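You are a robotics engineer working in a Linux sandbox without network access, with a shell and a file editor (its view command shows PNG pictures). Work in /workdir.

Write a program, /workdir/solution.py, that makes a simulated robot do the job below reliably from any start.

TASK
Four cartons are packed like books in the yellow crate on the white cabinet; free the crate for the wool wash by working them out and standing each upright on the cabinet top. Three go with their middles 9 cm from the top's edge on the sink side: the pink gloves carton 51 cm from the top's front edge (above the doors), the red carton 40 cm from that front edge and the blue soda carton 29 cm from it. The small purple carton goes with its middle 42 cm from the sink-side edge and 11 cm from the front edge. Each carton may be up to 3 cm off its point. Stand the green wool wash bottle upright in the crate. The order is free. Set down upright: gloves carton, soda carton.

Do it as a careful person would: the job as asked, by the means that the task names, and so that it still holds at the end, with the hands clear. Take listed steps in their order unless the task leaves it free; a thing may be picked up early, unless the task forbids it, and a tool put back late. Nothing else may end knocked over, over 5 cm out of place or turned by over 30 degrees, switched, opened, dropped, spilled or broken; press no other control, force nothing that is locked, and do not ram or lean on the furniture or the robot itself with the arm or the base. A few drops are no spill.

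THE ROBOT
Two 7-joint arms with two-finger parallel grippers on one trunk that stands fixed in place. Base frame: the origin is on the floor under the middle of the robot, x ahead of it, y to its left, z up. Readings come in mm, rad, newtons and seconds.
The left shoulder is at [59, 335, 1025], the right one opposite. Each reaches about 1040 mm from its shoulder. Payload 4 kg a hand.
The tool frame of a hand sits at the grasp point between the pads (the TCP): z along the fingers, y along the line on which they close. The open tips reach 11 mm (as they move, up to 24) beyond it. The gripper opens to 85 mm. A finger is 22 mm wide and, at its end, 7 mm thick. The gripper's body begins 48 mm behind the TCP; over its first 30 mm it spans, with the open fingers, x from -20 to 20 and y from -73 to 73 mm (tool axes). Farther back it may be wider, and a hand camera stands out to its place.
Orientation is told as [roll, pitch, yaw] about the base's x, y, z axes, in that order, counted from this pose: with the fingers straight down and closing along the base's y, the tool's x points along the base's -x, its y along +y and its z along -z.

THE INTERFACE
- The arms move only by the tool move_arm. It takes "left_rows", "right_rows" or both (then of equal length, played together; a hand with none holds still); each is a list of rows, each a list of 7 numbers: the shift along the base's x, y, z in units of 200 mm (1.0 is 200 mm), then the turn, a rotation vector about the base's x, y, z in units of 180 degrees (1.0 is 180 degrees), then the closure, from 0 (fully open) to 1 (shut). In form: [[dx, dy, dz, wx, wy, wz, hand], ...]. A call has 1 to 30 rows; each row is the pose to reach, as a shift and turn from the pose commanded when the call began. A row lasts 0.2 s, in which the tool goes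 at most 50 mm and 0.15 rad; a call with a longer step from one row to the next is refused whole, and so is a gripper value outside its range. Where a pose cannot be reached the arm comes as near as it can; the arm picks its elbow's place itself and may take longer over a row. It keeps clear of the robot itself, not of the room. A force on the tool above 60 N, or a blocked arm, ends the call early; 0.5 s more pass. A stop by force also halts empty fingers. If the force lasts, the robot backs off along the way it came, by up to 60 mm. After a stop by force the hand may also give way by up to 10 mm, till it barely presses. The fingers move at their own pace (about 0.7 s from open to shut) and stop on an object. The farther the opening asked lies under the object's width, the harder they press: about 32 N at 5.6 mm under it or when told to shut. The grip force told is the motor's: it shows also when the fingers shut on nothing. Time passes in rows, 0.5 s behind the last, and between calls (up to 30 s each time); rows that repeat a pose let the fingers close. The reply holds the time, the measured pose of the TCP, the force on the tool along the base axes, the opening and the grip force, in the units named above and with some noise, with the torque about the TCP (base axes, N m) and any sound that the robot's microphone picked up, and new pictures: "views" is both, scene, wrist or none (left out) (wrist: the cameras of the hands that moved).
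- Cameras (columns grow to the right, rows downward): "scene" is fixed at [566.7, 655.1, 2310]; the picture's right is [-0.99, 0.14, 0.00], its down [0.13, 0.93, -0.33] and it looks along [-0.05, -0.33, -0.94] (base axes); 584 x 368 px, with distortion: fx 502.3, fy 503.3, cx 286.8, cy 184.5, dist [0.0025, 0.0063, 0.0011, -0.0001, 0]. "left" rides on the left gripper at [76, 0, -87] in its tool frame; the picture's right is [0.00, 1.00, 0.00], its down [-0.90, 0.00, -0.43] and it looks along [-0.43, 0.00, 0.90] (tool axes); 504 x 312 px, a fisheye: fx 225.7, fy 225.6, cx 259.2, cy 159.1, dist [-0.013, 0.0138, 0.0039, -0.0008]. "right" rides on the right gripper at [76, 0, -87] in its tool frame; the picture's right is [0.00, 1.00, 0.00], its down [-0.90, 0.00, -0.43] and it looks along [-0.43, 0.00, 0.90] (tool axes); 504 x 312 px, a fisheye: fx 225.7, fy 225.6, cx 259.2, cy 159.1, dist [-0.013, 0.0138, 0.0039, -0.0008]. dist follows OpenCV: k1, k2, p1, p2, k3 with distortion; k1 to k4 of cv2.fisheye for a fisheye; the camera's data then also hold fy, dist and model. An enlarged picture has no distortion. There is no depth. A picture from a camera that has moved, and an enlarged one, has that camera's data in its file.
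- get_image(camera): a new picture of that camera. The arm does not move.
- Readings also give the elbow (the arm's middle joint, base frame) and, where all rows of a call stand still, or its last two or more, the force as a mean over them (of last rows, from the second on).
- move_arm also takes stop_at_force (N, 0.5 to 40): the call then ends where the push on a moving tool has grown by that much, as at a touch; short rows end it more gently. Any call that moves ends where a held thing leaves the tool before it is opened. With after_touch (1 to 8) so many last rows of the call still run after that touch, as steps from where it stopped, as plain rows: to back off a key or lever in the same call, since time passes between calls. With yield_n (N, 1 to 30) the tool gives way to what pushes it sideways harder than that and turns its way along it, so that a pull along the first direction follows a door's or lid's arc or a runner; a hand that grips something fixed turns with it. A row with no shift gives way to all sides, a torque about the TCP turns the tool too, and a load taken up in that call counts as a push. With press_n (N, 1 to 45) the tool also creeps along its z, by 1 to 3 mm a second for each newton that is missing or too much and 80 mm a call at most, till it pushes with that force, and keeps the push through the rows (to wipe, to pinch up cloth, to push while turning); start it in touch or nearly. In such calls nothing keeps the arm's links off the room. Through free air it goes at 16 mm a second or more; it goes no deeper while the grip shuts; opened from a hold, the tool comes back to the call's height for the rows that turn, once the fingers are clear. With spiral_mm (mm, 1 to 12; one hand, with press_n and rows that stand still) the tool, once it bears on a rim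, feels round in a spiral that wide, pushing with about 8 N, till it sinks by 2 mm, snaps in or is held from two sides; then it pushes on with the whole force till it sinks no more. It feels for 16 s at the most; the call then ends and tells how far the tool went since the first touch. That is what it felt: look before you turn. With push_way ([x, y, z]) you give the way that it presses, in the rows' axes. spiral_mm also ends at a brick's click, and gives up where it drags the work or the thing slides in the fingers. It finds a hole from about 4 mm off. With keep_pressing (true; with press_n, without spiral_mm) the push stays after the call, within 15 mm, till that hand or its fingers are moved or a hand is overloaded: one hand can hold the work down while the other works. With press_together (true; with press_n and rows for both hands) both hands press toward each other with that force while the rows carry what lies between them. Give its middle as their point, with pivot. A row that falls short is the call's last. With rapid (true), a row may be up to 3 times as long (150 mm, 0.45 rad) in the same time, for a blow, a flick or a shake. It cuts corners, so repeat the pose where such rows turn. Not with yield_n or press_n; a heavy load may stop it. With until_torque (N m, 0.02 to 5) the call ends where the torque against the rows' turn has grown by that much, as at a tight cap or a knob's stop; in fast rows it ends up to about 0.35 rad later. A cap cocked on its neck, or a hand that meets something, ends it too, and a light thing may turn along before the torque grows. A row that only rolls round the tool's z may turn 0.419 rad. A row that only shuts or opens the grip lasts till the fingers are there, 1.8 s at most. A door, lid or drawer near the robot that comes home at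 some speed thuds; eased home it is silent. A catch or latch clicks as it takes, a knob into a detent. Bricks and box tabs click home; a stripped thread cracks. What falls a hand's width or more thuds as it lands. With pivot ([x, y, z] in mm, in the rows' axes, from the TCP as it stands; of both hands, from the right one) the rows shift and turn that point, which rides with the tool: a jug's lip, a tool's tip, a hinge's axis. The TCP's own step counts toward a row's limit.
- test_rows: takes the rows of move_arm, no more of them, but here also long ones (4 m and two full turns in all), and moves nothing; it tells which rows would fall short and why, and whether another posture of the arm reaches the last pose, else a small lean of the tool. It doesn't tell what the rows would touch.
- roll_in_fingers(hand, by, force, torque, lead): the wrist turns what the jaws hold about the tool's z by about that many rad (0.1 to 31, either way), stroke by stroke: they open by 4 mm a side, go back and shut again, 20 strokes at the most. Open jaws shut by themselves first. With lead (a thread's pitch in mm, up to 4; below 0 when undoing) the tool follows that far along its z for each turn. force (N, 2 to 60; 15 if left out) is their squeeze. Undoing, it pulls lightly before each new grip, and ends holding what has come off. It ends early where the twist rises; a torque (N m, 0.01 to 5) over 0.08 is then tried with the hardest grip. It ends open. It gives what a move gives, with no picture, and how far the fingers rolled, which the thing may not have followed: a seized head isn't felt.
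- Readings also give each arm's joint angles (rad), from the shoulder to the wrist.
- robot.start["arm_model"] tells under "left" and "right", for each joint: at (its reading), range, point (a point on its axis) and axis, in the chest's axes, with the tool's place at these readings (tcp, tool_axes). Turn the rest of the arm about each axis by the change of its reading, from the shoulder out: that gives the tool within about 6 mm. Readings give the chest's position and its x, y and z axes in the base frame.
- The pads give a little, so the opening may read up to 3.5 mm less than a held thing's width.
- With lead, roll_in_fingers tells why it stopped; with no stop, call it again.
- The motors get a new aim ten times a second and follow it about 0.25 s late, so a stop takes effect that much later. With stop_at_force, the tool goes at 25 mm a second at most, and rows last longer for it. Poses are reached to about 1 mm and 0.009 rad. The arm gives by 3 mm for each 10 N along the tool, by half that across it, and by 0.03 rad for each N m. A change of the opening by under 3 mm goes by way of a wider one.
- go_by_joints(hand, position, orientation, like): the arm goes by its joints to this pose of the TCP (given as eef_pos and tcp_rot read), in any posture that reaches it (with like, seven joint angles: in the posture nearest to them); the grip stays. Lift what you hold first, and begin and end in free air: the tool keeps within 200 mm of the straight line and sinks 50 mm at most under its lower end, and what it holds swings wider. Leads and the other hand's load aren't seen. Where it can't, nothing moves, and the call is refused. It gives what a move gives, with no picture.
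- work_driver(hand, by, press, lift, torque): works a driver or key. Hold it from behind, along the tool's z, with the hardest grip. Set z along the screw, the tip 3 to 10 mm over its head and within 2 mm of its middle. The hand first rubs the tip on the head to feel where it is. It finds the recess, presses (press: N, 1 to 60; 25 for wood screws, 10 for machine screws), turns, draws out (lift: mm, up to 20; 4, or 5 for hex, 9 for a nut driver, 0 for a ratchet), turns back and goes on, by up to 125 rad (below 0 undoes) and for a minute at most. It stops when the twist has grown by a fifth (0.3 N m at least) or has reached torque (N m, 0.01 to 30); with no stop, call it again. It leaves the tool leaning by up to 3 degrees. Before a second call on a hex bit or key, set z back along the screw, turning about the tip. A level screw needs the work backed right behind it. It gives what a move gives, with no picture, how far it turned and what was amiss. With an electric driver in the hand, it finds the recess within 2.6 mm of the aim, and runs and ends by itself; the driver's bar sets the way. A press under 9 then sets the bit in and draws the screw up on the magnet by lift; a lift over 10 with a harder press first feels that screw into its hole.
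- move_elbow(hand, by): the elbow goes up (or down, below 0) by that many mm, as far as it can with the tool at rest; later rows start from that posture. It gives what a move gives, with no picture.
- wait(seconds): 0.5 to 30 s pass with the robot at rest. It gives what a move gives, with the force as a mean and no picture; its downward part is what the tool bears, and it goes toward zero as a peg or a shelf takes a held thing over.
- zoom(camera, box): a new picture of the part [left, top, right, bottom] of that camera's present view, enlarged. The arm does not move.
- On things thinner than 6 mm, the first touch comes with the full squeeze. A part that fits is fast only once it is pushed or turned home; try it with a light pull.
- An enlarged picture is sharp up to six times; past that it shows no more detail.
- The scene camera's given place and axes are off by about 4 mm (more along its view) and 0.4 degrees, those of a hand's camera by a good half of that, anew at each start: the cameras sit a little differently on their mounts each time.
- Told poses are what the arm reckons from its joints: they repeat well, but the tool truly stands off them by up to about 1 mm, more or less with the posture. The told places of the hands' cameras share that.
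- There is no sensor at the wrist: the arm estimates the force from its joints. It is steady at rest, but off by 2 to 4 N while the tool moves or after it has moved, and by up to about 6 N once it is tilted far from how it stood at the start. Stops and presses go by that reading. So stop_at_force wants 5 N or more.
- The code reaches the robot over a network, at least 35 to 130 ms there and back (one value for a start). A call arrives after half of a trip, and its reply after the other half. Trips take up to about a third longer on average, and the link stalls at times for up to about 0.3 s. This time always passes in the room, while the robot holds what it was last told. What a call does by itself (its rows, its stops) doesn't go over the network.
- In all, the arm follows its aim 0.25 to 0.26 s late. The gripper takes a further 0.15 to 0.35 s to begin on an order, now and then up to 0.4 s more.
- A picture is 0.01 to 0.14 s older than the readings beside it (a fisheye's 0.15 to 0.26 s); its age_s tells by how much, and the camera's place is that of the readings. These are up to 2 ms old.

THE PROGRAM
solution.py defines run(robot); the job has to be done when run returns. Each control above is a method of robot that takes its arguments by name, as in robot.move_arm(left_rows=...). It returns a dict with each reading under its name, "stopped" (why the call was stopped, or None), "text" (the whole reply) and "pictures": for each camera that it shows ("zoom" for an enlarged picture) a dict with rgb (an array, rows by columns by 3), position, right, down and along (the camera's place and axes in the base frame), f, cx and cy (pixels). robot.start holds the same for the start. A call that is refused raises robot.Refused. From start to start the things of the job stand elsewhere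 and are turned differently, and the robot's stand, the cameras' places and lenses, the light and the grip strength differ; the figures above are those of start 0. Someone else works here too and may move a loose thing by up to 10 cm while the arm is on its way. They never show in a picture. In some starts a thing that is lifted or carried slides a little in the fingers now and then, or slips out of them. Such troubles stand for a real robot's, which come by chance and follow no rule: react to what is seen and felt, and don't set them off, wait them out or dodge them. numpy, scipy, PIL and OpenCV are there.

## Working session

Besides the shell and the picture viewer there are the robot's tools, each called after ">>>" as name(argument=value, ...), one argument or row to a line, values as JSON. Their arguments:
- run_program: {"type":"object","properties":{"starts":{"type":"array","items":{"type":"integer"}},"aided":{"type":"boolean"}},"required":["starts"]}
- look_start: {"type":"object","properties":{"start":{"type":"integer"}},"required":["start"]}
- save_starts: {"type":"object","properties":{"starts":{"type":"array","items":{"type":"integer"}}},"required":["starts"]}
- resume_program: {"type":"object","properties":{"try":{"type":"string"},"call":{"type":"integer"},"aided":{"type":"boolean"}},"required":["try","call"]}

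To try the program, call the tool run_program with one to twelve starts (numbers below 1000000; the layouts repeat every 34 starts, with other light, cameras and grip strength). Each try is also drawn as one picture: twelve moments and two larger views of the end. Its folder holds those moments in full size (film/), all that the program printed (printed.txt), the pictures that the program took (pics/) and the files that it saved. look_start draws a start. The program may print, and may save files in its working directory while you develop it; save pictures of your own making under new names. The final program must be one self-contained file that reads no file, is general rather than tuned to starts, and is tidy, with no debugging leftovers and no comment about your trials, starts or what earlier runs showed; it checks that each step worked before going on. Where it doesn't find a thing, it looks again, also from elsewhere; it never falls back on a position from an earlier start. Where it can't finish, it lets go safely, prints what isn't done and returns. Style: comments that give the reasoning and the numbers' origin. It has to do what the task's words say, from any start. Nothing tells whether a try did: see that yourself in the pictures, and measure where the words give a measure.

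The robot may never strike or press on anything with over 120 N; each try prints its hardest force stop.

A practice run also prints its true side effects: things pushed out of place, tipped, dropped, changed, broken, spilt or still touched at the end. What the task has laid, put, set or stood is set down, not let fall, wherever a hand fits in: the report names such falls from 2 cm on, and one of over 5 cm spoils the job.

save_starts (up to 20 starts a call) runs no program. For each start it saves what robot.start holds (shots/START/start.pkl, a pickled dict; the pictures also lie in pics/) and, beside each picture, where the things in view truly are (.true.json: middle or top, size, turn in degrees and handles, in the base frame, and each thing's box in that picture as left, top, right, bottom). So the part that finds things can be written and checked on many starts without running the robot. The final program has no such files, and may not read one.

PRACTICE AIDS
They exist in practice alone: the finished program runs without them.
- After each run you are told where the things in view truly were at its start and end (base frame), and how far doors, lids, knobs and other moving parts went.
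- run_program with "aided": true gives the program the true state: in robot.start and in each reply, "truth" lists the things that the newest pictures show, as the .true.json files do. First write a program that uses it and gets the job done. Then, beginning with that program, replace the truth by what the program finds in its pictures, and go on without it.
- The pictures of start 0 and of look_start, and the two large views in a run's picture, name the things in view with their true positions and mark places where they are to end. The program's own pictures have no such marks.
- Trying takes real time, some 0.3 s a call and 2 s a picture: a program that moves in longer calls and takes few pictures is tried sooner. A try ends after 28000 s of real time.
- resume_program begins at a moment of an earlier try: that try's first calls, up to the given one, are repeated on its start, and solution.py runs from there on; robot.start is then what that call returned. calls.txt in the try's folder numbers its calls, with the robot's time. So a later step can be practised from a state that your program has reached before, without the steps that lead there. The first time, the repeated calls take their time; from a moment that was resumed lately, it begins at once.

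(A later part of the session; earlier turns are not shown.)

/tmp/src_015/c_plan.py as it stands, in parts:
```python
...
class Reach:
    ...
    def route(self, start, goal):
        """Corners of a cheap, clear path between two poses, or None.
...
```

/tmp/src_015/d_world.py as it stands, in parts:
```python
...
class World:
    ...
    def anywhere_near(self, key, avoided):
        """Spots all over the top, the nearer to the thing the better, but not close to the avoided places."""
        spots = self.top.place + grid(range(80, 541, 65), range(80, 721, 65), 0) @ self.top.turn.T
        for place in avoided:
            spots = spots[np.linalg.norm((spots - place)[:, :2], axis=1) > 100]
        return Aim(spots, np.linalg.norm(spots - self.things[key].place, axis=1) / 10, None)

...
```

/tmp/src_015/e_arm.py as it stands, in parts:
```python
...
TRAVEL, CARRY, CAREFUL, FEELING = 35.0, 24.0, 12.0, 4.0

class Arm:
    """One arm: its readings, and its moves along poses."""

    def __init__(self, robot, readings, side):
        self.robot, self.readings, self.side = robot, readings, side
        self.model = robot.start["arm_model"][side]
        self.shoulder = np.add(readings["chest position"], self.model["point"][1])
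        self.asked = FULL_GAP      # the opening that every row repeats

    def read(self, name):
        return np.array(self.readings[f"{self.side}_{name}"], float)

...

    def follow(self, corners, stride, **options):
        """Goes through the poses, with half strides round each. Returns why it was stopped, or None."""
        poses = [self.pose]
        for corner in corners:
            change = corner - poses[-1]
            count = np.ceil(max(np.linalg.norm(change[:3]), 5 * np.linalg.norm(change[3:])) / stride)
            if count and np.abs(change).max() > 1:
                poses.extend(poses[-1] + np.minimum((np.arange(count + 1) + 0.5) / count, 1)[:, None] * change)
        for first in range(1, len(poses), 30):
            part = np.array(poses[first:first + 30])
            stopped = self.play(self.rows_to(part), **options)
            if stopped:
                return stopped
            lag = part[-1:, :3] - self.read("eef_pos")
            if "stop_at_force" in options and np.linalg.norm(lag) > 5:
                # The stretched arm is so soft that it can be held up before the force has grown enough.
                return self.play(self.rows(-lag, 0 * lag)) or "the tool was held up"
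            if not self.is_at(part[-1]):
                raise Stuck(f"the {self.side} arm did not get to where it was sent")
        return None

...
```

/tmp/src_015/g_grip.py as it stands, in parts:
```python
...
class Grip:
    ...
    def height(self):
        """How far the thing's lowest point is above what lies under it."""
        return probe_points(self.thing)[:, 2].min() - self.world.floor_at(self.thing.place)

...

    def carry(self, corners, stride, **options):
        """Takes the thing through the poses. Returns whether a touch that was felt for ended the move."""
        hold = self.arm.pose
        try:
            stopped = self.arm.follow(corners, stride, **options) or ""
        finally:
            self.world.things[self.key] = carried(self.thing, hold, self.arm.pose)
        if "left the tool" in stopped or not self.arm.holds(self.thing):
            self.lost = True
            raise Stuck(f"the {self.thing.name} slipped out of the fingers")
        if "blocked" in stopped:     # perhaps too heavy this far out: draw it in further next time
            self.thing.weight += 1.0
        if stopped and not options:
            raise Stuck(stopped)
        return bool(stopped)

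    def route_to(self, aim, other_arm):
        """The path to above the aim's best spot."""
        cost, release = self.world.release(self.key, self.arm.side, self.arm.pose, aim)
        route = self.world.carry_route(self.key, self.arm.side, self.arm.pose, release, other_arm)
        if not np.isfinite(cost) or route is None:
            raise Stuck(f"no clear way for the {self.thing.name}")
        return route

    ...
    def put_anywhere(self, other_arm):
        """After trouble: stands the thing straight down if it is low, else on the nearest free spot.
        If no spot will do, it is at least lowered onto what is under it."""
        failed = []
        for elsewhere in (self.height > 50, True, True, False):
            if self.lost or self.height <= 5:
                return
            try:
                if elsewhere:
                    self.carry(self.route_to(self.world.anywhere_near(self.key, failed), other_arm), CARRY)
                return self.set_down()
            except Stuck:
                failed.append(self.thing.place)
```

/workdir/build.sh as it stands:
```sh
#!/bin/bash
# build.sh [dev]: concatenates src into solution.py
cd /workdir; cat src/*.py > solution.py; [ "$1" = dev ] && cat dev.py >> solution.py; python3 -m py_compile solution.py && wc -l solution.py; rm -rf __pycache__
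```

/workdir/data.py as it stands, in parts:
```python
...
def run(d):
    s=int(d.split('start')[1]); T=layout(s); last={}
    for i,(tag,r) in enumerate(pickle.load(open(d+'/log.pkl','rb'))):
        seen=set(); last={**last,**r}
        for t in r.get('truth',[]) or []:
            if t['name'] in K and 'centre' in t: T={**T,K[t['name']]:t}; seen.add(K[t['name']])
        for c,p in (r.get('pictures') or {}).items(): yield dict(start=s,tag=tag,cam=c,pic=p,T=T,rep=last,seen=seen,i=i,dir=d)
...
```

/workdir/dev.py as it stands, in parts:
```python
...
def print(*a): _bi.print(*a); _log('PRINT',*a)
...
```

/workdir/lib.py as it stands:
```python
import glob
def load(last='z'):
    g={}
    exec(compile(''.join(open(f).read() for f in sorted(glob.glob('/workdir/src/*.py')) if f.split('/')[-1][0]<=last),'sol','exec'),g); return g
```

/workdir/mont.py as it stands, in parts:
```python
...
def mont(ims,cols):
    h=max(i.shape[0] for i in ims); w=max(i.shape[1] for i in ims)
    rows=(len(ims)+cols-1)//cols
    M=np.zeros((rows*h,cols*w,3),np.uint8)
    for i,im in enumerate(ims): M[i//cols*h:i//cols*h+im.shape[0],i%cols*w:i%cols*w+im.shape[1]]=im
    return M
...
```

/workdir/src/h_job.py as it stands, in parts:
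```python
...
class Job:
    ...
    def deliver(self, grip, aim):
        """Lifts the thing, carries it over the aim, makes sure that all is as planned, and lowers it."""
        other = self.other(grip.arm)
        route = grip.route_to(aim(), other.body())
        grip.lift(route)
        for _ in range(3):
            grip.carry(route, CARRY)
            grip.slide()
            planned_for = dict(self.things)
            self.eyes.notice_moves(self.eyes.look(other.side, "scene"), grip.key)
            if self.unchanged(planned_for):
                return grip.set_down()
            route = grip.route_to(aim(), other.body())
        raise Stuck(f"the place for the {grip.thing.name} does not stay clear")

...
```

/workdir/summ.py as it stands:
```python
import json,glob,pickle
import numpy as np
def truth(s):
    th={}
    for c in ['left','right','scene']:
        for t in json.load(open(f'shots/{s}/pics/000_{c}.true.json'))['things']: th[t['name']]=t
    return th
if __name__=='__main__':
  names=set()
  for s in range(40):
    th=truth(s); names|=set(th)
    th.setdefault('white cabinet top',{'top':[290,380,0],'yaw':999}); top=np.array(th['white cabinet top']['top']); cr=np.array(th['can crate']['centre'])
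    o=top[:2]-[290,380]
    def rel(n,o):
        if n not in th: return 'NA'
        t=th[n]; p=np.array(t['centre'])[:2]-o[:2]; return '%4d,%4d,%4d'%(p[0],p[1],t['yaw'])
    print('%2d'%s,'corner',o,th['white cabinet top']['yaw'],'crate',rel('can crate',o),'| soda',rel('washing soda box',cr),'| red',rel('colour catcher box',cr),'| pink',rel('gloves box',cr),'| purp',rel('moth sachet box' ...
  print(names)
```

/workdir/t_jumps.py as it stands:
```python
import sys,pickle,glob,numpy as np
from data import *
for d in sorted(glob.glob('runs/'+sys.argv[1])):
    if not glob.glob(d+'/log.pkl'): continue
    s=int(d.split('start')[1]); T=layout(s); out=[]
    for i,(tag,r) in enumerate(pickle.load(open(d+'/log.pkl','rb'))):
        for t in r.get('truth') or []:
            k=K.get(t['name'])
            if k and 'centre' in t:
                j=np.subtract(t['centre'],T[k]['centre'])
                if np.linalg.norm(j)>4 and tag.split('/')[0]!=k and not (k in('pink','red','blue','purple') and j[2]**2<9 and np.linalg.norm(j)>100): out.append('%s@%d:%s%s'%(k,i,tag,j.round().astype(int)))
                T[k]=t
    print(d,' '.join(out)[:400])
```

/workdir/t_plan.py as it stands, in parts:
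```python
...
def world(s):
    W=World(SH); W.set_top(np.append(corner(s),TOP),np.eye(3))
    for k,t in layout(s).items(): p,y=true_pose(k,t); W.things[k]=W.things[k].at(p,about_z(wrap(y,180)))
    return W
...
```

>>> run_program(
  starts=[7,16,33,28],
  aided=true,
)

```text
start 7: the program ran to its end; ended at 67 s after 40 calls; force stops 0; side effects: gloves box tipped; gloves box was dropped, not set down; picture: runs/017_start7/film.png
truly, at the start (base frame, mm): gloves box middle [457.0, -41.0, 964.0], turned 0.0 degrees; white cabinet top top [670.0, 200.0, 870.0], turned -90.0 degrees; colour catcher box middle [457.0, 3.0, 949.0], turned 0.0 degrees; washing soda box middle [457.0, 55.0, 959.0], turned 0.0 degrees; moth sachet box middle [457.0, -85.0, 944.0], turned 0.0 degrees; wool wash bottle middle [946.0, 109.0, 993.0], turned -141.0 degrees; ammonia bottle cap middle [649.0, 105.0, 1179.0], turned -49.0 degrees; ammonia bottle middle [649.0, 105.0, 1028.0], turned -49.0 degrees; can crate middle [457.0, -30.0, 915.0], turned -90.0 degrees; bleach jug middle [725.0, 203.0, 1053.0], turned -35.0 degrees; bleach jug cap middle [724.0, 204.0, 1227.0], turned -35.0 degrees
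truly, at the end (base frame, mm): gloves box middle [779.0, -174.0, 890.0], turned 19.0 degrees; white cabinet top top [670.0, 200.0, 870.0], turned -90.0 degrees; colour catcher box middle [457.0, 3.0, 949.0], turned 0.0 degrees; washing soda box middle [457.0, 55.0, 959.0], turned 0.0 degrees; moth sachet box middle [457.0, -85.0, 944.0], turned 0.0 degrees; wool wash bottle middle [946.0, 109.0, 993.0], turned -141.0 degrees; ammonia bottle cap middle [649.0, 105.0, 1179.0], turned -49.0 degrees; ammonia bottle middle [649.0, 105.0, 1028.0], turned -49.0 degrees; wool wash bottle cap middle [942.0, 106.0, 1128.0], turned -141.0 degrees; gas cock middle [946.0, -334.0, 1294.0], turned to -0.0 degrees (shut 90.0, open 0.0); hot tap middle [909.0, -395.0, 1020.0], turned to 0.0 degrees (shut 0.0, open 120.0); bleach jug cap middle [724.0, 204.0, 1227.0], turned -35.0 degrees; bleach jug middle [725.0, 203.0, 1053.0], turned -35.0 degrees; striped rag middle [902.0, 34.0, 1455.0], its own corners [[899.0, 150.0, 1468.0], [903.0, -68.0, 1475.0], [911.0, -77.0, 1446.0], [934.0, 138.0, 1446.0]], 24% lying open; can crate middle [457.0, -30.0, 915.0], turned -90.0 degrees
truly, parts that move: hot tap turns from 0 (shut) to 120 (open) degrees: 0 at the start, 0 to 0 on the way, 0 at the end; gas cock turns from 90 (shut) to 0 (open) degrees: -0 at the start, -0 to -0 on the way, -0 at the end; washer wall switch turns from -7 (shut) to 7 (open) degrees: 7 at the start, 7 to 7 on the way, 7 at the end
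pink stride 12 h 55 tilt 90 went 135.0 of 84 yaw -1

start 16: the program ran to its end; ended at 106 s after 77 calls; force stops 0; side effects: gloves box is still touched; picture: runs/017_start16/film.png
truly, at the start (base frame, mm): gloves box middle [452.0, -91.0, 964.0], turned 0.0 degrees; white cabinet top top [670.0, 150.0, 870.0], turned -90.0 degrees; colour catcher box middle [452.0, -47.0, 949.0], turned 0.0 degrees; washing soda box middle [452.0, 5.0, 959.0], turned 0.0 degrees; moth sachet box middle [452.0, -135.0, 944.0], turned 0.0 degrees; wool wash bottle middle [910.0, 95.0, 993.0], turned 126.0 degrees; can crate middle [452.0, -80.0, 915.0], turned -90.0 degrees; ammonia bottle cap middle [644.0, 55.0, 1179.0], turned -49.0 degrees; ammonia bottle middle [644.0, 55.0, 1028.0], turned -49.0 degrees; bleach jug cap middle [719.0, 154.0, 1227.0], turned -35.0 degrees; bleach jug middle [720.0, 153.0, 1053.0], turned -35.0 degrees
truly, at the end (base frame, mm): gloves box middle [762.0, -157.0, 979.0], turned 16.0 degrees; colour catcher box middle [452.0, -47.0, 949.0], turned 0.0 degrees; washing soda box middle [452.0, 5.0, 959.0], turned 0.0 degrees; moth sachet box middle [452.0, -135.0, 944.0], turned 0.0 degrees; wool wash bottle middle [910.0, 95.0, 993.0], turned 126.0 degrees; ammonia bottle middle [644.0, 55.0, 1028.0], turned -49.0 degrees; ammonia bottle cap middle [644.0, 55.0, 1179.0], turned -49.0 degrees; wool wash bottle cap middle [908.0, 99.0, 1128.0], turned 126.0 degrees; bleach jug middle [720.0, 153.0, 1053.0], turned -35.0 degrees; hot tap middle [909.0, -445.0, 1020.0], turned to 0.0 degrees (shut 0.0, open 120.0); bleach jug cap middle [719.0, 154.0, 1227.0], turned -35.0 degrees; can crate middle [452.0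, -80.0, 915.0], turned -90.0 degrees; gas cock middle [946.0, -384.0, 1294.0], turned to -0.0 degrees (shut 90.0, open 0.0); striped rag middle [902.0, -16.0, 1455.0], its own corners [[899.0, 100.0, 1468.0], [903.0, -118.0, 1475.0], [911.0, -127.0, 1446.0], [934.0, 88.0, 1446.0]], 24% lying open
truly, parts that move: hot tap turns from 0 (shut) to 120 (open) degrees: 0 at the start, 0 to 0 on the way, 0 at the end; gas cock turns from 90 (shut) to 0 (open) degrees: -0 at the start, -0 to -0 on the way, -0 at the end; washer wall switch turns from -7 (shut) to 7 (open) degrees: 7 at the start, 7 to 7 on the way, 7 at the end; cold tap turns from 0 (shut) to 120 (open) degrees: 0 at the start, 0 to 0 on the way, 0 at the end
pink stride 12 h 55 tilt 0 went 29.0 of 84 yaw 1
pink stride 24 h 55 tilt 0 went 66.0 of 168 yaw 0
Traceback (most recent call last):
  File "solution.py", line 1619, in run
    try: _run(_Proxy(robot))
         ~~~~^^^^^^^^^^^^^^^
  File "solution.py", line 1630, in _exp
    route=grip.route_to(aim(),job.other(arm).body()); grip.lift(route); grip.carry(route,CARRY)
                                                      ~~~~~~~~~^^^^^^^
  File "solution.py", line 1595, in w
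    r=fn(self,*a,**k)
  File "solution.py", line 1248, in lift
    raise Stuck(f"the {self.thing.name} has slid in the fingers")
<run_path>.Stuck: the pink gloves carton has slid in the fingers

start 33: the program ran to its end; ended at 132 s after 80 calls; force stops 0; side effects: wool wash tipped; wool wash was dropped, not set down; picture: runs/017_start33/film.png
truly, at the start (base frame, mm): gloves box middle [440.0, -152.0, 964.0], turned 0.0 degrees; white cabinet top top [620.0, 50.0, 870.0], turned -90.0 degrees; colour catcher box middle [440.0, -108.0, 949.0], turned 0.0 degrees; washing soda box middle [440.0, -56.0, 959.0], turned 0.0 degrees; moth sachet box middle [440.0, -196.0, 944.0], turned 0.0 degrees; wool wash bottle middle [896.0, 2.0, 993.0], turned 88.0 degrees; ammonia bottle cap middle [632.0, -6.0, 1179.0], turned -49.0 degrees; ammonia bottle middle [632.0, -6.0, 1028.0], turned -49.0 degrees; bleach jug cap middle [707.0, 93.0, 1227.0], turned -35.0 degrees; bleach jug middle [708.0, 92.0, 1053.0], turned -35.0 degrees; can crate middle [440.0, -141.0, 915.0], turned -90.0 degrees; wool wash bottle cap middle [896.0, 7.0, 1128.0], turned 88.0 degrees
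truly, at the end (base frame, mm): gloves box middle [440.0, -152.0, 964.0], turned 0.0 degrees; white cabinet top top [620.0, 50.0, 870.0], turned -90.0 degrees; colour catcher box middle [440.0, -108.0, 949.0], turned 0.0 degrees; washing soda box middle [440.0, -56.0, 959.0], turned 0.0 degrees; moth sachet box middle [440.0, -196.0, 944.0], turned 0.0 degrees; wool wash bottle middle [851.0, -96.0, 904.0], turned 171.0 degrees; gas cock middle [896.0, -484.0, 1294.0], turned to -0.0 degrees (shut 90.0, open 0.0); ammonia bottle cap middle [632.0, -6.0, 1179.0], turned -49.0 degrees; hot tap middle [859.0, -545.0, 1020.0], turned to 0.0 degrees (shut 0.0, open 120.0); ammonia bottle middle [632.0, -6.0, 1028.0], turned -49.0 degrees; striped rag middle [852.0, -116.0, 1455.0], its own corners [[849.0, 0.0, 1468.0], [853.0, -218.0, 1475.0], [861.0, -227.0, 1446.0], [884.0, -12.0, 1446.0]], 24% lying open; can crate middle [440.0, -141.0, 915.0], turned -90.0 degrees; bleach jug cap middle [707.0, 93.0, 1227.0], turned -35.0 degrees
truly, parts that move: washer wall switch turns from -7 (shut) to 7 (open) degrees: 7 at the start, 7 to 7 on the way, 7 at the end; gas cock turns from 90 (shut) to 0 (open) degrees: -0 at the start, -0 to -0 on the way, -0 at the end; hot tap turns from 0 (shut) to 120 (open) degrees: 0 at the start, 0 to 0 on the way, 0 at the end; cold tap turns from 0 (shut) to 120 (open) degrees: 0 at the start, 0 to 0 on the way, 0 at the end
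bottle stride 12 h 55 tilt 0 went 31.0 of 84 yaw 13
bottle stride 24 h 55 tilt 0 went 45.0 of 168 yaw 20
bottle stride 24 h 55 tilt 91 went -34.0 of 168 yaw -66

start 28: the program ran to its end; ended at 124 s after 81 calls; force stops 0; side effects: wool wash tipped; wool wash was dropped, not set down; picture: runs/017_start28/film.png
truly, at the start (base frame, mm): gloves box middle [440.0, -5.0, 964.0], turned 0.0 degrees; white cabinet top top [620.0, 150.0, 870.0], turned -90.0 degrees; colour catcher box middle [440.0, 39.0, 949.0], turned 0.0 degrees; washing soda box middle [440.0, 91.0, 959.0], turned 0.0 degrees; moth sachet box middle [440.0, -49.0, 944.0], turned 0.0 degrees; wool wash bottle middle [696.0, -33.0, 993.0], turned -6.0 degrees; ammonia bottle cap middle [632.0, 141.0, 1179.0], turned -49.0 degrees; can crate middle [440.0, 6.0, 915.0], turned -90.0 degrees; ammonia bottle middle [632.0, 141.0, 1028.0], turned -49.0 degrees; bleach jug cap middle [707.0, 240.0, 1227.0], turned -35.0 degrees; wool wash bottle cap middle [701.0, -33.0, 1128.0], turned -6.0 degrees; bleach jug middle [708.0, 239.0, 1053.0], turned -35.0 degrees
truly, at the end (base frame, mm): gloves box middle [440.0, -5.0, 964.0], turned 0.0 degrees; white cabinet top top [620.0, 150.0, 870.0], turned -90.0 degrees; colour catcher box middle [440.0, 39.0, 949.0], turned 0.0 degrees; washing soda box middle [440.0, 91.0, 959.0], turned 0.0 degrees; moth sachet box middle [440.0, -49.0, 944.0], turned 0.0 degrees; wool wash bottle middle [673.0, -244.0, 904.0], turned -19.0 degrees; ammonia bottle cap middle [632.0, 141.0, 1179.0], turned -49.0 degrees; wool wash bottle cap middle [632.0, -373.0, 902.0], turned -19.0 degrees; ammonia bottle middle [632.0, 141.0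, 1028.0], turned -49.0 degrees; gas cock middle [896.0, -384.0, 1294.0], turned to -0.0 degrees (shut 90.0, open 0.0); can crate middle [440.0, 6.0, 915.0], turned -90.0 degrees; striped rag middle [852.0, -16.0, 1455.0], its own corners [[849.0, 100.0, 1468.0], [853.0, -118.0, 1475.0], [861.0, -127.0, 1446.0], [884.0, 88.0, 1446.0]], 24% lying open; hot tap middle [859.0, -445.0, 1020.0], turned to 0.0 degrees (shut 0.0, open 120.0); bleach jug cap middle [707.0, 240.0, 1227.0], turned -35.0 degrees
truly, parts that move: gas cock turns from 90 (shut) to 0 (open) degrees: -0 at the start, -0 to -0 on the way, -0 at the end; washer wall switch turns from -7 (shut) to 7 (open) degrees: 7 at the start, 7 to 7 on the way, 7 at the end; hot tap turns from 0 (shut) to 120 (open) degrees: 0 at the start, 0 to 0 on the way, 0 at the end
bottle stride 12 h 55 tilt 0 went 27.0 of 84 yaw -16
bottle stride 24 h 55 tilt 0 went 42.0 of 168 yaw 13
bottle stride 24 h 55 tilt 91 went 189.0 of 168 yaw 4
```

```bash
cd /workdir && ./build.sh dev && for s in 7 33 28; do echo == $s; tail -n 9 runs/017_start$s/log.txt | cut -c1-150; done; python3 - <<'E'
import pickle,numpy as np,cv2
from data import *; from mont import mont
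ims=[]
for s in (7,33,28):
    L=pickle.load(open(f'runs/017_start{s}/log.pkl','rb'))
    for i,(t,r) in list(enumerate(L))[-9:]:
        tr=[x for x in r.get('truth',[]) or [] if x['name']==('gloves box' if s==7 else 'wool wash bottle')]
        print(s,i,r.get('clock'),r.get('heard'),r.get('right_wrist_force'),[(x.get('centre'),x.get('tilt'),x.get('yaw')) for x in tr])
    X=list(run(f'runs/017_start{s}'))
    ims+=[x['pic']['rgb'][...,::-1] for x in X[-4:-1]]
cv2.imwrite('v/a.png',mont(ims,3))
E
```

```text
1621 solution.py
== 7
 50.5 #28 grasp r 1 [ 451  -39 1051] 0/30 F [ 1 -3  0] g 39.1 17.6 q [ 0.8  0.2 -0.2  1.8  0.6  0.9 -1.2]  
 53.4 #30 lift r 5 [ 452  -39 1091] 0/30 F [ 3 -2 -1] g 39.1 18.1 q [ 0.7  0.2 -0.2  1.7  0.5  1.  -1.1]  
 53.4    slide 0.4 pink err [-1.6  0.7 -0.1] y0 lean 0/1
 59.4 #32  r 25 [ 743  -89 1104] 20/30 F [1 0 0] g 39.1 18.1 q [ 0.3  0.7 -0.2  0.9  0.1  1.1 -0.1]  
 60.4 #33  r 2 [ 744  -88 1103] 20/30 F [2 0 0] g 39.1 18.1 q [ 0.3  0.7 -0.2  0.9  0.1  1.1 -0.1]  
 61.8 #34  r 3 [ 729  -49 1101] 20/30 F [ 3 -1  0] g 39.1 18.3 q [ 0.3  0.7 -0.2  0.9  0.2  1.1 -0.1]  
 63.8 #35  r 7 [ 758 -128 1102] 20/30 F [0 1 0] g 44.4 0.1 q [ 0.2  0.7 -0.2  0.9  0.1  1.1  0. ]  
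 65.0 #36  r 1 [ 758 -128 1102] 20/30 F [ 0  0 -1] g 60.5 0.1 q [ 0.2  0.7 -0.2  0.9  0.1  1.1  0. ]  
 66.8 #37  r 6 [ 758 -128 1157] 20/30 F [1 0 0] g 60.5 0.1 q [ 0.2  0.7 -0.2  0.6  0.1  1.3  0. ]  
== 33
119.0 #70 grasp r 1 [ 688 -271 1119] 5/60 F [-4 -2  3] g 48.9 30.5 q [ 2.3 -0.5  1.8  1.9  1.8  0.5 -1.5]  
120.7 #71 lift r 5 [ 687 -271 1158] 5/60 F [-4 -2 -9] g 48.9 30.6 q [ 2.2 -0.4  1.8  1.8  1.5  0.5 -1.2]  
120.7    slide 0.0 bottle err [ 0.   0.  -0.6] y-18 lean 0/0
122.5 #72  r 6 [ 694 -238 1191] 8/60 F [ -3  -3 -10] g 48.9 30.6 q [ 2.2 -0.5  1.7  1.7  1.3  0.6 -1.1]  
124.2 #73  r 2 [ 694 -237 1174] 8/60 F [ -3   1 -10] g 48.9 30.4 q [ 2.3 -0.5  1.7  1.8  1.4  0.5 -1.1]  
125.8 #74  r 5 [ 683 -154 1174] 8/60 F [-3 -1 -6] g 48.9 29.5 q [ 2.6 -0.4  1.9  1.7  1.5  0.6 -1.3]  
128.5 #75  r 7 [ 705 -320 1174] 8/60 F [-4  0  1] g 52.9 0.0 q [ 2.1 -0.6  1.7  1.8  1.3  0.5 -0.9]  thud
129.8 #76  r 1 [ 705 -320 1174] 8/60 F [-4  0  1] g 78.8 0.1 q [ 2.1 -0.6  1.7  1.8  1.3  0.5 -0.9]  
131.6 #77  r 6 [ 657 -326 1200] 8/60 F [-2  0 -2] g 78.8 0.1 q [ 1.8 -0.5  1.4  1.8  1.2  0.5 -0.8]  
== 28
111.3 #71 grasp l 1 [ 665 -159 1118] -39/60 F [-2  2  3] g 48.0 26.7 q [ 0.6  0.5 -0.1  1.4  0.1  0.1 -0.1]  
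113.8 #72 lift l 5 [ 665 -159 1158] -39/60 F [-1  1 -9] g 48.0 25.8 q [ 0.6  0.5 -0.1  1.3  0.1  0.3 -0.1]  
113.8    slide 0.0 bottle err [ 2.3 -0.9 -0.1] y-13 lean 0/0
115.6 #73  l 6 [ 695 -130 1190] -37/60 F [ 1  0 -7] g 48.0 25.6 q [ 0.6  0.5 -0.1  1.2  0.1  0.4 -0. ]  
116.6 #74  l 2 [ 695 -131 1173] -37/60 F [ 0  1 -6] g 48.0 26.0 q [ 0.6  0.5 -0.1  1.3  0.1  0.3 -0.1]  
118.2 #75  l 5 [ 745  -62 1173] -37/60 F [ 0  1 -7] g 48.0 26.1 q [ 0.3  0.6 -0.3  1.2  0.   0.3  0.2]  
120.2 #76  l 7 [ 644 -198 1176] -36/60 F [0 0 1] g 52.0 0.1 q [ 0.9  0.5  0.1  1.2  0.2  0.3 -0.3]  thud
122.1 #77  l 1 [ 644 -197 1173] -37/60 F [0 1 2] g 78.1 0.1 q [ 0.9  0.5  0.1  1.2  0.2  0.3 -0.3]  
123.9 #78  l 6 [ 606 -169 1200] -37/60 F [0 1 2] g 78.1 0.0 q [ 0.9  0.4  0.2  1.4  0.2  0.3 -0.3]  
7 31 59.4 None [0.7, 0.2, -0.2] [([749.0, -87.0, 1017.0], 0, 19.0)]
7 32 60.4 None [2.2, 0.2, 0.3] [([749.0, -87.0, 1016.0], 0, 19.0)]
7 33 61.8 None [3.1, -1.3, -0.1] [([734.0, -47.0, 1015.0], 1, 19.0)]
7 34 63.8 None [0.2, 0.8, -0.3] [([779.0, -174.0, 890.0], 90, 19.0)]
7 35 65.0 None [0.3, 0.4, -0.7] [([779.0, -174.0, 890.0], 90, 19.0)]
7 36 66.8 None [0.7, 0.2, 0.4] [([779.0, -174.0, 890.0], 90, 19.0)]
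7 37 None None None [([779.0, -174.0, 890.0], 90, 19.0)]
7 38 None None None [([779.0, -174.0, 890.0], 90, 19.0)]
7 39 None None None [([779.0, -174.0, 890.0], 90, 19.0)]
33 71 122.5 None [-2.7, -2.8, -10.1] [([698.0, -241.0, 1066.0], 0, 75.0)]
33 72 124.2 None [-3.2, 0.8, -10.1] [([698.0, -241.0, 1049.0], 0, 75.0)]
33 73 125.8 None [-3.0, -1.3, -6.1] [([687.0, -158.0, 1049.0], 0, 75.0)]
33 74 128.5 thud [-4.1, 0.3, 1.4] [([851.0, -96.0, 904.0], 91, 171.0)]
33 75 129.8 None [-4.0, 0.5, 1.0] [([851.0, -96.0, 904.0], 91, 171.0)]
33 76 131.6 None [-2.5, -0.4, -1.6] [([851.0, -96.0, 904.0], 91, 171.0)]
33 77 None None None [([851.0, -96.0, 904.0], 91, 171.0)]
33 78 None None None [([851.0, -96.0, 904.0], 91, 171.0)]
33 79 None None None [([851.0, -96.0, 904.0], 91, 171.0)]
28 72 115.6 None [1.2, -2.5, -2.6] [([693.0, -133.0, 1065.0], 0, -9.0)]
28 73 116.6 None [0.9, -2.4, -2.9] [([693.0, -134.0, 1049.0], 0, -9.0)]
28 74 118.2 None [0.7, -1.3, -2.5] [([744.0, -66.0, 1048.0], 0, -9.0)]
28 75 120.2 thud [0.5, -2.2, -1.6] [([673.0, -244.0, 904.0], 91, -19.0)]
28 76 122.1 None [0.6, -1.0, -2.0] [([673.0, -244.0, 904.0], 91, -19.0)]
28 77 123.9 None [-0.2, -1.8, -2.2] [([673.0, -244.0, 904.0], 91, -19.0)]
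28 78 None None None [([673.0, -244.0, 904.0], 91, -19.0)]
28 79 None None None [([673.0, -244.0, 904.0], 91, -19.0)]
28 80 None None None [([673.0, -244.0, 904.0], 91, -19.0)]
```

View /workdir/v/a.png

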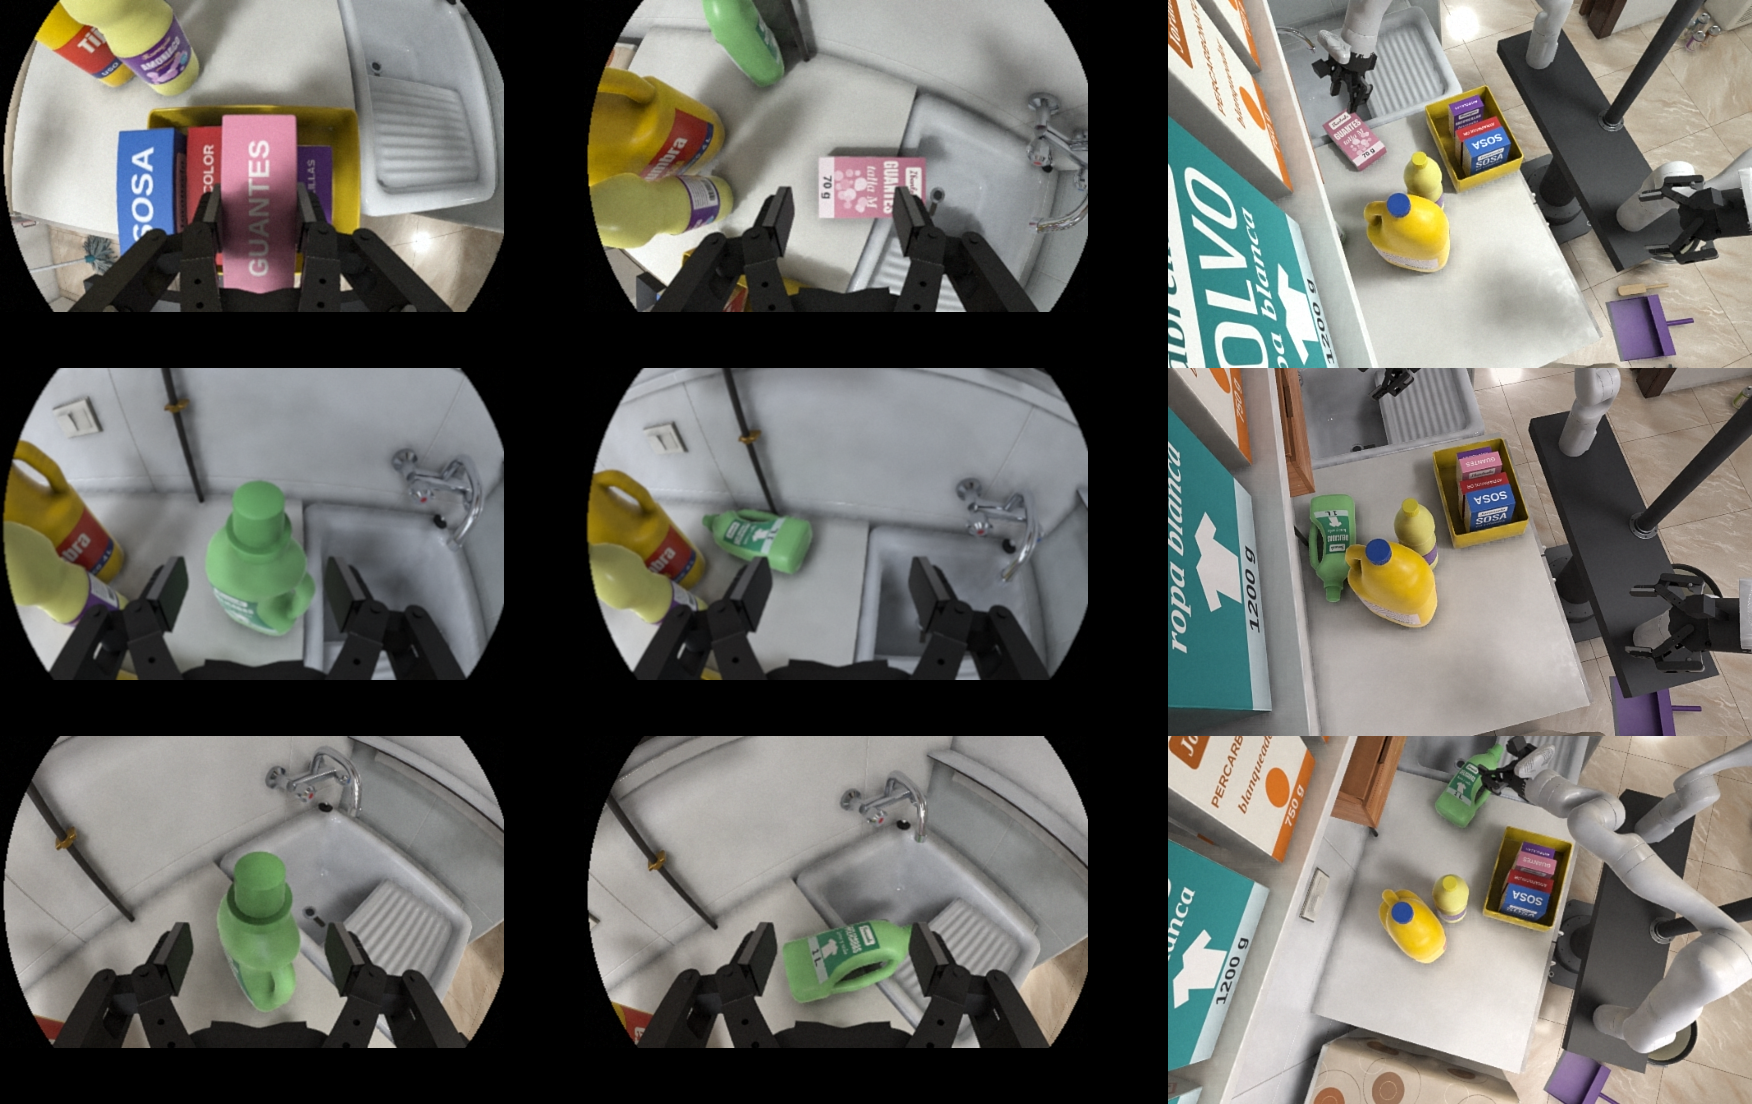

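```bash
cd /workdir
for d in runs/015* runs/016*; do python3 - $d <<'E'
import sys,re
t=open(sys.argv[1]+'/log.txt').read()
s=[(k[:3],float(v)) for v,k in re.findall(r'slide ([\d.]+) (\w+)',t) if k!='bottle']
if max(v for k,v in s)>2.5: print(sys.argv[1][-3:],' '.join('%s%.0f'%x for x in s), re.findall(r'Trouble: the (\w+).*(slid|slipped)',t))
E
done
```

```text
140 pin0 pin0 blu0 blu1 red27 red19 red0 red3 pur0 pur1 [('red', 'slid'), ('red', 'slid')]
144 pin23 pin0 pin0 blu0 blu1 red0 red4 pur0 pur1 [('pink', 'slid')]
148 pin0 pin0 pin1 blu0 blu11 red0 red1 pur0 pur0 [('pink', 'slipped')]
150 pin0 pin7 blu0 blu3 red20 red0 red5 pur0 pur1 [('red', 'slid')]
151 pin17 pin0 pin0 blu1 blu1 red4 red4 pur0 pur5 [('pink', 'slid')]
155 pin0 pin8 blu0 blu4 red0 red7 pur0 pur5 []
159 pin0 pin6 blu7 blu0 blu2 red0 red1 pur0 pur1 [('wool', 'slipped')]
188 pin0 blu1 blu2 red0 red5 pur0 pur4 [('pink', 'slipped'), ('wool', 'slipped')]
190 pin3 pin9 blu0 blu3 red0 red2 pur1 pur1 [('wool', 'slipped')]
197 pin0 pin11 blu0 blu1 red0 red1 pur0 pur2 []
200 pin0 pin0 blu1 blu2 red0 red6 pur29 pur0 pur1 [('purple', 'slid')]
```

```bash
cd /workdir && python3 - <<'E'
def sub(f,a,b):
    t=open(f).read(); assert t.count(a)==1,(f,a,t.count(a)); open(f,'w').write(t.replace(a,b))
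sub('src/e_arm.py','''    def follow(self, corners, stride, **options):
        """Goes through the poses, with half strides round each. Returns why it was stopped, or None."""
        poses = [self.pose]
        for corner in corners:
            change = corner - poses[-1]
            count = np.ceil(max(np.linalg.norm(change[:3]), 5 * np.linalg.norm(change[3:])) / stride)
            if count and np.abs(change).max() > 1:
                poses.extend(poses[-1] + np.minimum((np.arange(count + 1) + 0.5) / count, 1)[:, None] * change)
        for first in range(1, len(poses), 30):
            part = np.array(poses[first:first + 30])
''','''    def follow(self, corners, stride, slow_below=0.0, **options):
        """Goes through the poses. Returns why it was stopped, or None."""
        poses = strides(self.pose, corners, stride, slow_below)
        for first in range(0, len(poses), 30):
            part = poses[first:first + 30]
''')
sub('src/e_arm.py','''class Arm:
''','''def strides(pose, corners, stride, slow_below):
    """A pose for each row on the way through the corners, with half strides round each and below a height."""
    poses = []
    for corner in corners:
        start, change, done = pose, corner - pose, 0.0
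        length = max(np.linalg.norm(change[:3]), 5 * np.linalg.norm(change[3:]))
        while done < length and np.abs(change).max() > 1:
            slow = done == 0 or done > length - stride or pose[2] < slow_below
            done = min(done + (stride / 2 if slow else stride), length)
            pose = start + change * done / length
            poses.append(pose)
    return np.array(poses)


class Arm:
''')
sub('src/g_grip.py','''    def carry(self, corners, stride, **options):''','''    def carry(self, corners, stride, slow_below=0.0, **options):''')
sub('src/g_grip.py','self.arm.follow(corners, stride, **options)','self.arm.follow(corners, stride, slow_below, **options)')
sub('src/g_grip.py','''    def route_to(self''','''    def haul(self, route):
        """Carries the thing along a route. If it slips out from under 100 mm it can still land upright,
        but only if it isn't moving fast; so the pace is halved there."""
        self.carry(route, CARRY, slow_below=self.arm.pose[2] - self.height + 100)

    def route_to(self''')
sub('src/g_grip.py','self.carry(self.route_to(self.world.anywhere_near(self.key, failed), other_arm), CARRY)','self.haul(self.route_to(self.world.anywhere_near(self.key, failed), other_arm))')
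sub('src/h_job.py','grip.carry(route, CARRY)','grip.haul(route)')
E
cat src/*.py | awk 'length>105{print length": "$0}' | wc -l; cat src/*.py | awk 'length>100' | wc -l;  cat src/*.py | awk 'length>110{print length": "$0}'; python3 -m pyflakes --version; python3 -m pycodestyle --version; python3 -m black --version; cat t_fake.py | head -60
```

```text
25
86
112:         facing = (sight * normals).sum(axis=1) / np.linalg.norm(sight, axis=1) / np.linalg.norm(normals, axis=1)
116:         return [key for key in ORDER[:4] if self.things[key].place is None or self.in_crate(self.things[key].place)]
113:                 free = self.finger_room(key, side, open_width(thing), poses[index] + np.outer(rises, RISE)) > 3.5
114:             return self.world.miss(key) < GOAL_TOLERANCE - 8 if thing.carton else self.world.in_crate(thing.place)
"""Kinematic stand-in for the robot: runs the Job's planning and motion offline with true places."""
import lib,sys,time,pickle; G=lib.load('h'); globals().update(G)
import data,kin0
from t_survey import true_pose
np.set_printoptions(precision=1,suppress=True,linewidth=220)
class Fake:
    class Refused(Exception): pass
    def __init__(s,n):
        s.start=pickle.load(open(f'shots/{n}/start.pkl','rb')); s.k={h:kin0.Arm(s.start['arm_model'][h],np.array(s.start['chest position'])) for h in('left','right')}
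        s.q={h:np.array(s.start[h+'_joint angles']) for h in s.k}; s.gap={h:85. for h in s.k}; s.hist=[]; s.near=(999,); s.dev=[]; s.clock=0; s.job=None
    def reply(s):
        r={'stopped':None,'text':'','clock':s.clock}
        for h in s.k:
            p,R,P,_=s.k[h].fk(s.q[h]); r.update({h+'_eef_pos':p,h+'_tcp_rot':Rotation.from_matrix(R@ZERO_AXES).as_euler('xyz'),h+'_joint angles':s.q[h],h+'_elbow':P[3],h+'_finger_gap':s.gap[h]+(4.6 if s.gap[h] in(35.4,) else 8 if s.gap[h] in (47,40) else 0),h+'_gripper_force':10,h+'_wrist_force':np.zeros(3)})
        return r
    def sim(s,h,rows):
        k=s.k[h]; q=s.q[h]; p0,R0,_,_=k.fk(q); last=np.zeros(6); out=[]
        for row in np.array(rows):
            a,b=Rotation.from_rotvec(last[3:]*np.pi),Rotation.from_rotvec(row[3:6]*np.pi); d=(b*a.inv()).as_rotvec(); n=int(max(np.linalg.norm(row[:3]-last[:3])*200/20,np.linalg.norm(d)/0.08))+1
            for f in np.arange(1,n+1)/n:
                p=p0+200*(last[:3]+(row[:3]-last[:3])*f); R=(Rotation.from_rotvec(d*f)*a).as_matrix()@R0; q=k.ik(q,p,R,it=2)
            if np.linalg.norm(k.fk(q)[0]-p)>1: q=k.ik(q,p,R,it=25)
            out.append((q,np.linalg.norm(k.fk(q)[0]-p))); last=row[:6]
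        return out
    def check(s,h,Q):
        P=np.array([s.k[h].fk(q)[2] for q in Q]); pts=np.vstack([np.linspace(P[:,1],P[:,3],6).reshape(-1,3),np.linspace(P[:,3],P[:,5],8).reshape(-1,3)])
        for o in s.job.world.obstacles(): s.near=min(s.near,(int(o.distance(pts).min()-48),o.name[:7],h[0],s.job.seq[-1] if s.job.seq else ''))
    def test_rows(s,**kw):
        h='left' if 'left_rows' in kw else 'right'; return {'text':'would fall short' if max(e for q,e in s.sim(h,kw[h+'_rows']))>5 else 'ok'}
    def move_arm(s,**kw):
        h='left' if 'left_rows' in kw else 'right'; rows=kw[h+'_rows']
        st='stop_at_force' in kw and s.job.g
        if st: rows=[r for r in rows if r[2]*200>-s.job.g.height-1] or [[0]*6+[rows[0][6]]]
        o=s.sim(h,rows); s.q[h]=o[-1][0]; s.gap[h]=round(85*(1-rows[-1][6]),1); s.hist+=[(h,q) for q,e in o]; s.check(h,[q for q,e in o]); s.clock+=0.2*len(rows)+0.6; return dict(s.reply(),stopped='touch' if st else None)
    def go_by_joints(s,hand,position,orientation,like):
        q0=s.q[hand]; s.q[hand]=s.k[hand].ik(np.array(like,float),np.array(position),Rotation.from_euler('xyz',orientation).as_matrix()@ZERO_AXES,it=20); P=np.array([s.k[hand].fk(q)[0] for q in np.linspace(q0,s.q[hand],15)]); s.dev.append((np.linalg.norm(P-np.linspace(P[0],P[-1],15),axis=1).max(),min(P[0,2],P[-1,2])-P[:,2].min())); s.clock+=3; return s.reply()
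class FEyes(Eyes):
    def look(s,*c): return []
    def locate(s,*a,**k): pass
    def notice_moves(s,*a,**k): pass
    def find_packed(s,*a,**k): return True
    def find_room(s,v):
        s.world.set_top(np.append(data.corner(s.n),TOP),np.eye(3))
        for k,t in data.layout(s.n).items(): p,y=true_pose(k,t); s.things[k]=s.things[k].at(p,about_z(wrap(y,180)))
        return True
G['Imprint']=lambda *a:None
class FJob(Job):
    def move(s,key,aim): s.seq.append(key[:3]); return Job.move(s,key,aim)
    def grasp(s,arm,key,*a): s.seq[-1]+=arm.side[0].upper(); s.g=None; s.g=Job.grasp(s,arm,key,*a); return s.g
    def let_go(s,*a): s.g=None; return Job.let_go(s,*a)
def stats(R):
    o=[]
    for h in R.k:
        Q=np.array([q for hh,q in R.hist if hh==h][17:]); sw=[]
        for q in Q:
            _,_,P,_=R.k[h].fk(q); a=P[5]-P[1]; a/=np.linalg.norm(a); u=UP-a*a[2]; u/=np.linalg.norm(u); e=P[3]-P[1]; 
            if P[5][0]>330: sw.append(np.degrees(np.arctan2(e@np.cross(u,a)*(1 if h=='left' else -1),e@u)))
        o.append('%s q%.1f %s'%(h[0],abs(Q[:,[0,2,4,6]]).max(),np.round([min(sw),max(sw)]) if sw else ''))
    return ' '.join(o)
def go(n):
python3.13: No module named pyflakes
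python3.13: No module named pycodestyle
python3.13: No module named black
```

```bash
cd /workdir && export OMP_NUM_THREADS=1 && python3 t_jumps.py '016*' | tail -5; (python3 t_fake.py "range(0,34,2)" > v/s0.txt 2>&1 & python3 t_fake.py "range(1,34,2)" > v/s1.txt 2>&1; wait); cat v/s0.txt v/s1.txt | cut -c1-130 | head -8; cat v/s0.txt v/s1.txt | wc -l;  cat v/s0.txt v/s1.txt | grep -ci "trouble\|error\|stuck"; grep -n '.\{101,\}' src/*.py | cut -c5- | cut -d: -f1,2 | tr '\n' ' '
```

```text
runs/016_start197 
runs/016_start198 
runs/016_start200 
runs/016_start201 
runs/016_start203 
0 27s 199s pinR bluRR redR purL botR [] l q1.0 [-1.  7.] r q1.5 [-5. 31.] (87, 'wall bo', 'r', 'pinR')
2 27s 199s pinR bluRR redR purL botR [] l q1.0 [-1.  2.] r q1.8 [-14.  31.] (102, 'ammonia', 'r', 'botR')
4 24s 195s pinR bluRR redR purR botR [] l q0.5 [6. 6.] r q3.1 [-42.  32.] (90, 'wall bo', 'r', 'pinR')
6 31s 220s botR pinR bluRR redR purR botR [] l q0.5 [-1. -1.] r q1.7 [-8. 34.] (102, 'ammonia', 'r', 'botR')
8 22s 188s pinR bluRR redR purR botR [] l q0.7 [-7. -7.] r q1.5 [-4. 29.] (102, 'tap', 'r', 'redR')
10 21s 201s pinRR bluRR redRR purR botL [] l q1.3 [-30.  -0.] r q2.0 [-3. 76.] (67, 'ammonia', 'l', 'botL')
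12 24s 191s pinR bluRR redR purR botR [] l q0.7 [-6. -6.] r q1.6 [-12.   9.] (102, 'ammonia', 'r', 'pinR')
14 22s 202s pinR bluLL redR purL botL [] l q1.0 [-10.   6.] r q1.6 [-1. 21.] (73, 'wall bo', 'l', 'botL')
34
0
a_model.py:187 a_model.py:196 b_vision.py:36 b_vision.py:69 b_vision.py:109 b_vision.py:152 b_vision.py:158 b_vision.py:159 b_vision.py:168 b_vision.py:174 b_vision.py:181 b_vision.py:186 b_vision.py:200 b_vision.py:205 b_vision.py:206 b_vision.py:225 b_vision.py:236 b_vision.py:243 b_vision.py:256 c_plan.py:10 c_plan.py:11 c_plan.py:37 c_plan.py:77 c_plan.py:86 c_plan.py:91 c_plan.py:93 c_plan.py:97 c_plan.py:132 c_plan.py:142 d_world.py:31 d_world.py:89 d_world.py:95 d_world.py:100 d_world.py:117 d_world.py:123 d_world.py:133 d_world.py:135 d_world.py:150 d_world.py:157 d_world.py:173 d_world.py:175 d_world.py:182 d_world.py:228 d_world.py:246 d_world.py:247 d_world.py:253 d_world.py:257 d_world.py:266 d_world.py:275 d_world.py:286 d_world.py:297 e_arm.py:10 e_arm.py:62 e_arm.py:78 e_arm.py:90 e_arm.py:108 e_arm.py:123 e_arm.py:127 f_eyes.py:20 f_eyes.py:22 f_eyes.py:40 f_eyes.py:41 f_eyes.py:52 f_eyes.py:54 f_eyes.py:62 f_eyes.py:76 f_eyes.py:85 f_eyes.py:88 g_grip.py:33 g_grip.py:49 g_grip.py:79 g_grip.py:87 h_job.py:41 h_job.py:65 h_job.py:106 h_job.py:110 h_job.py:123 h_job.py:134 h_job.py:152 h_job.py:155 h_job.py:165 h_job.py:166 h_job.py:170 h_job.py:183 h_job.py:232 h_job.py:237 
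```

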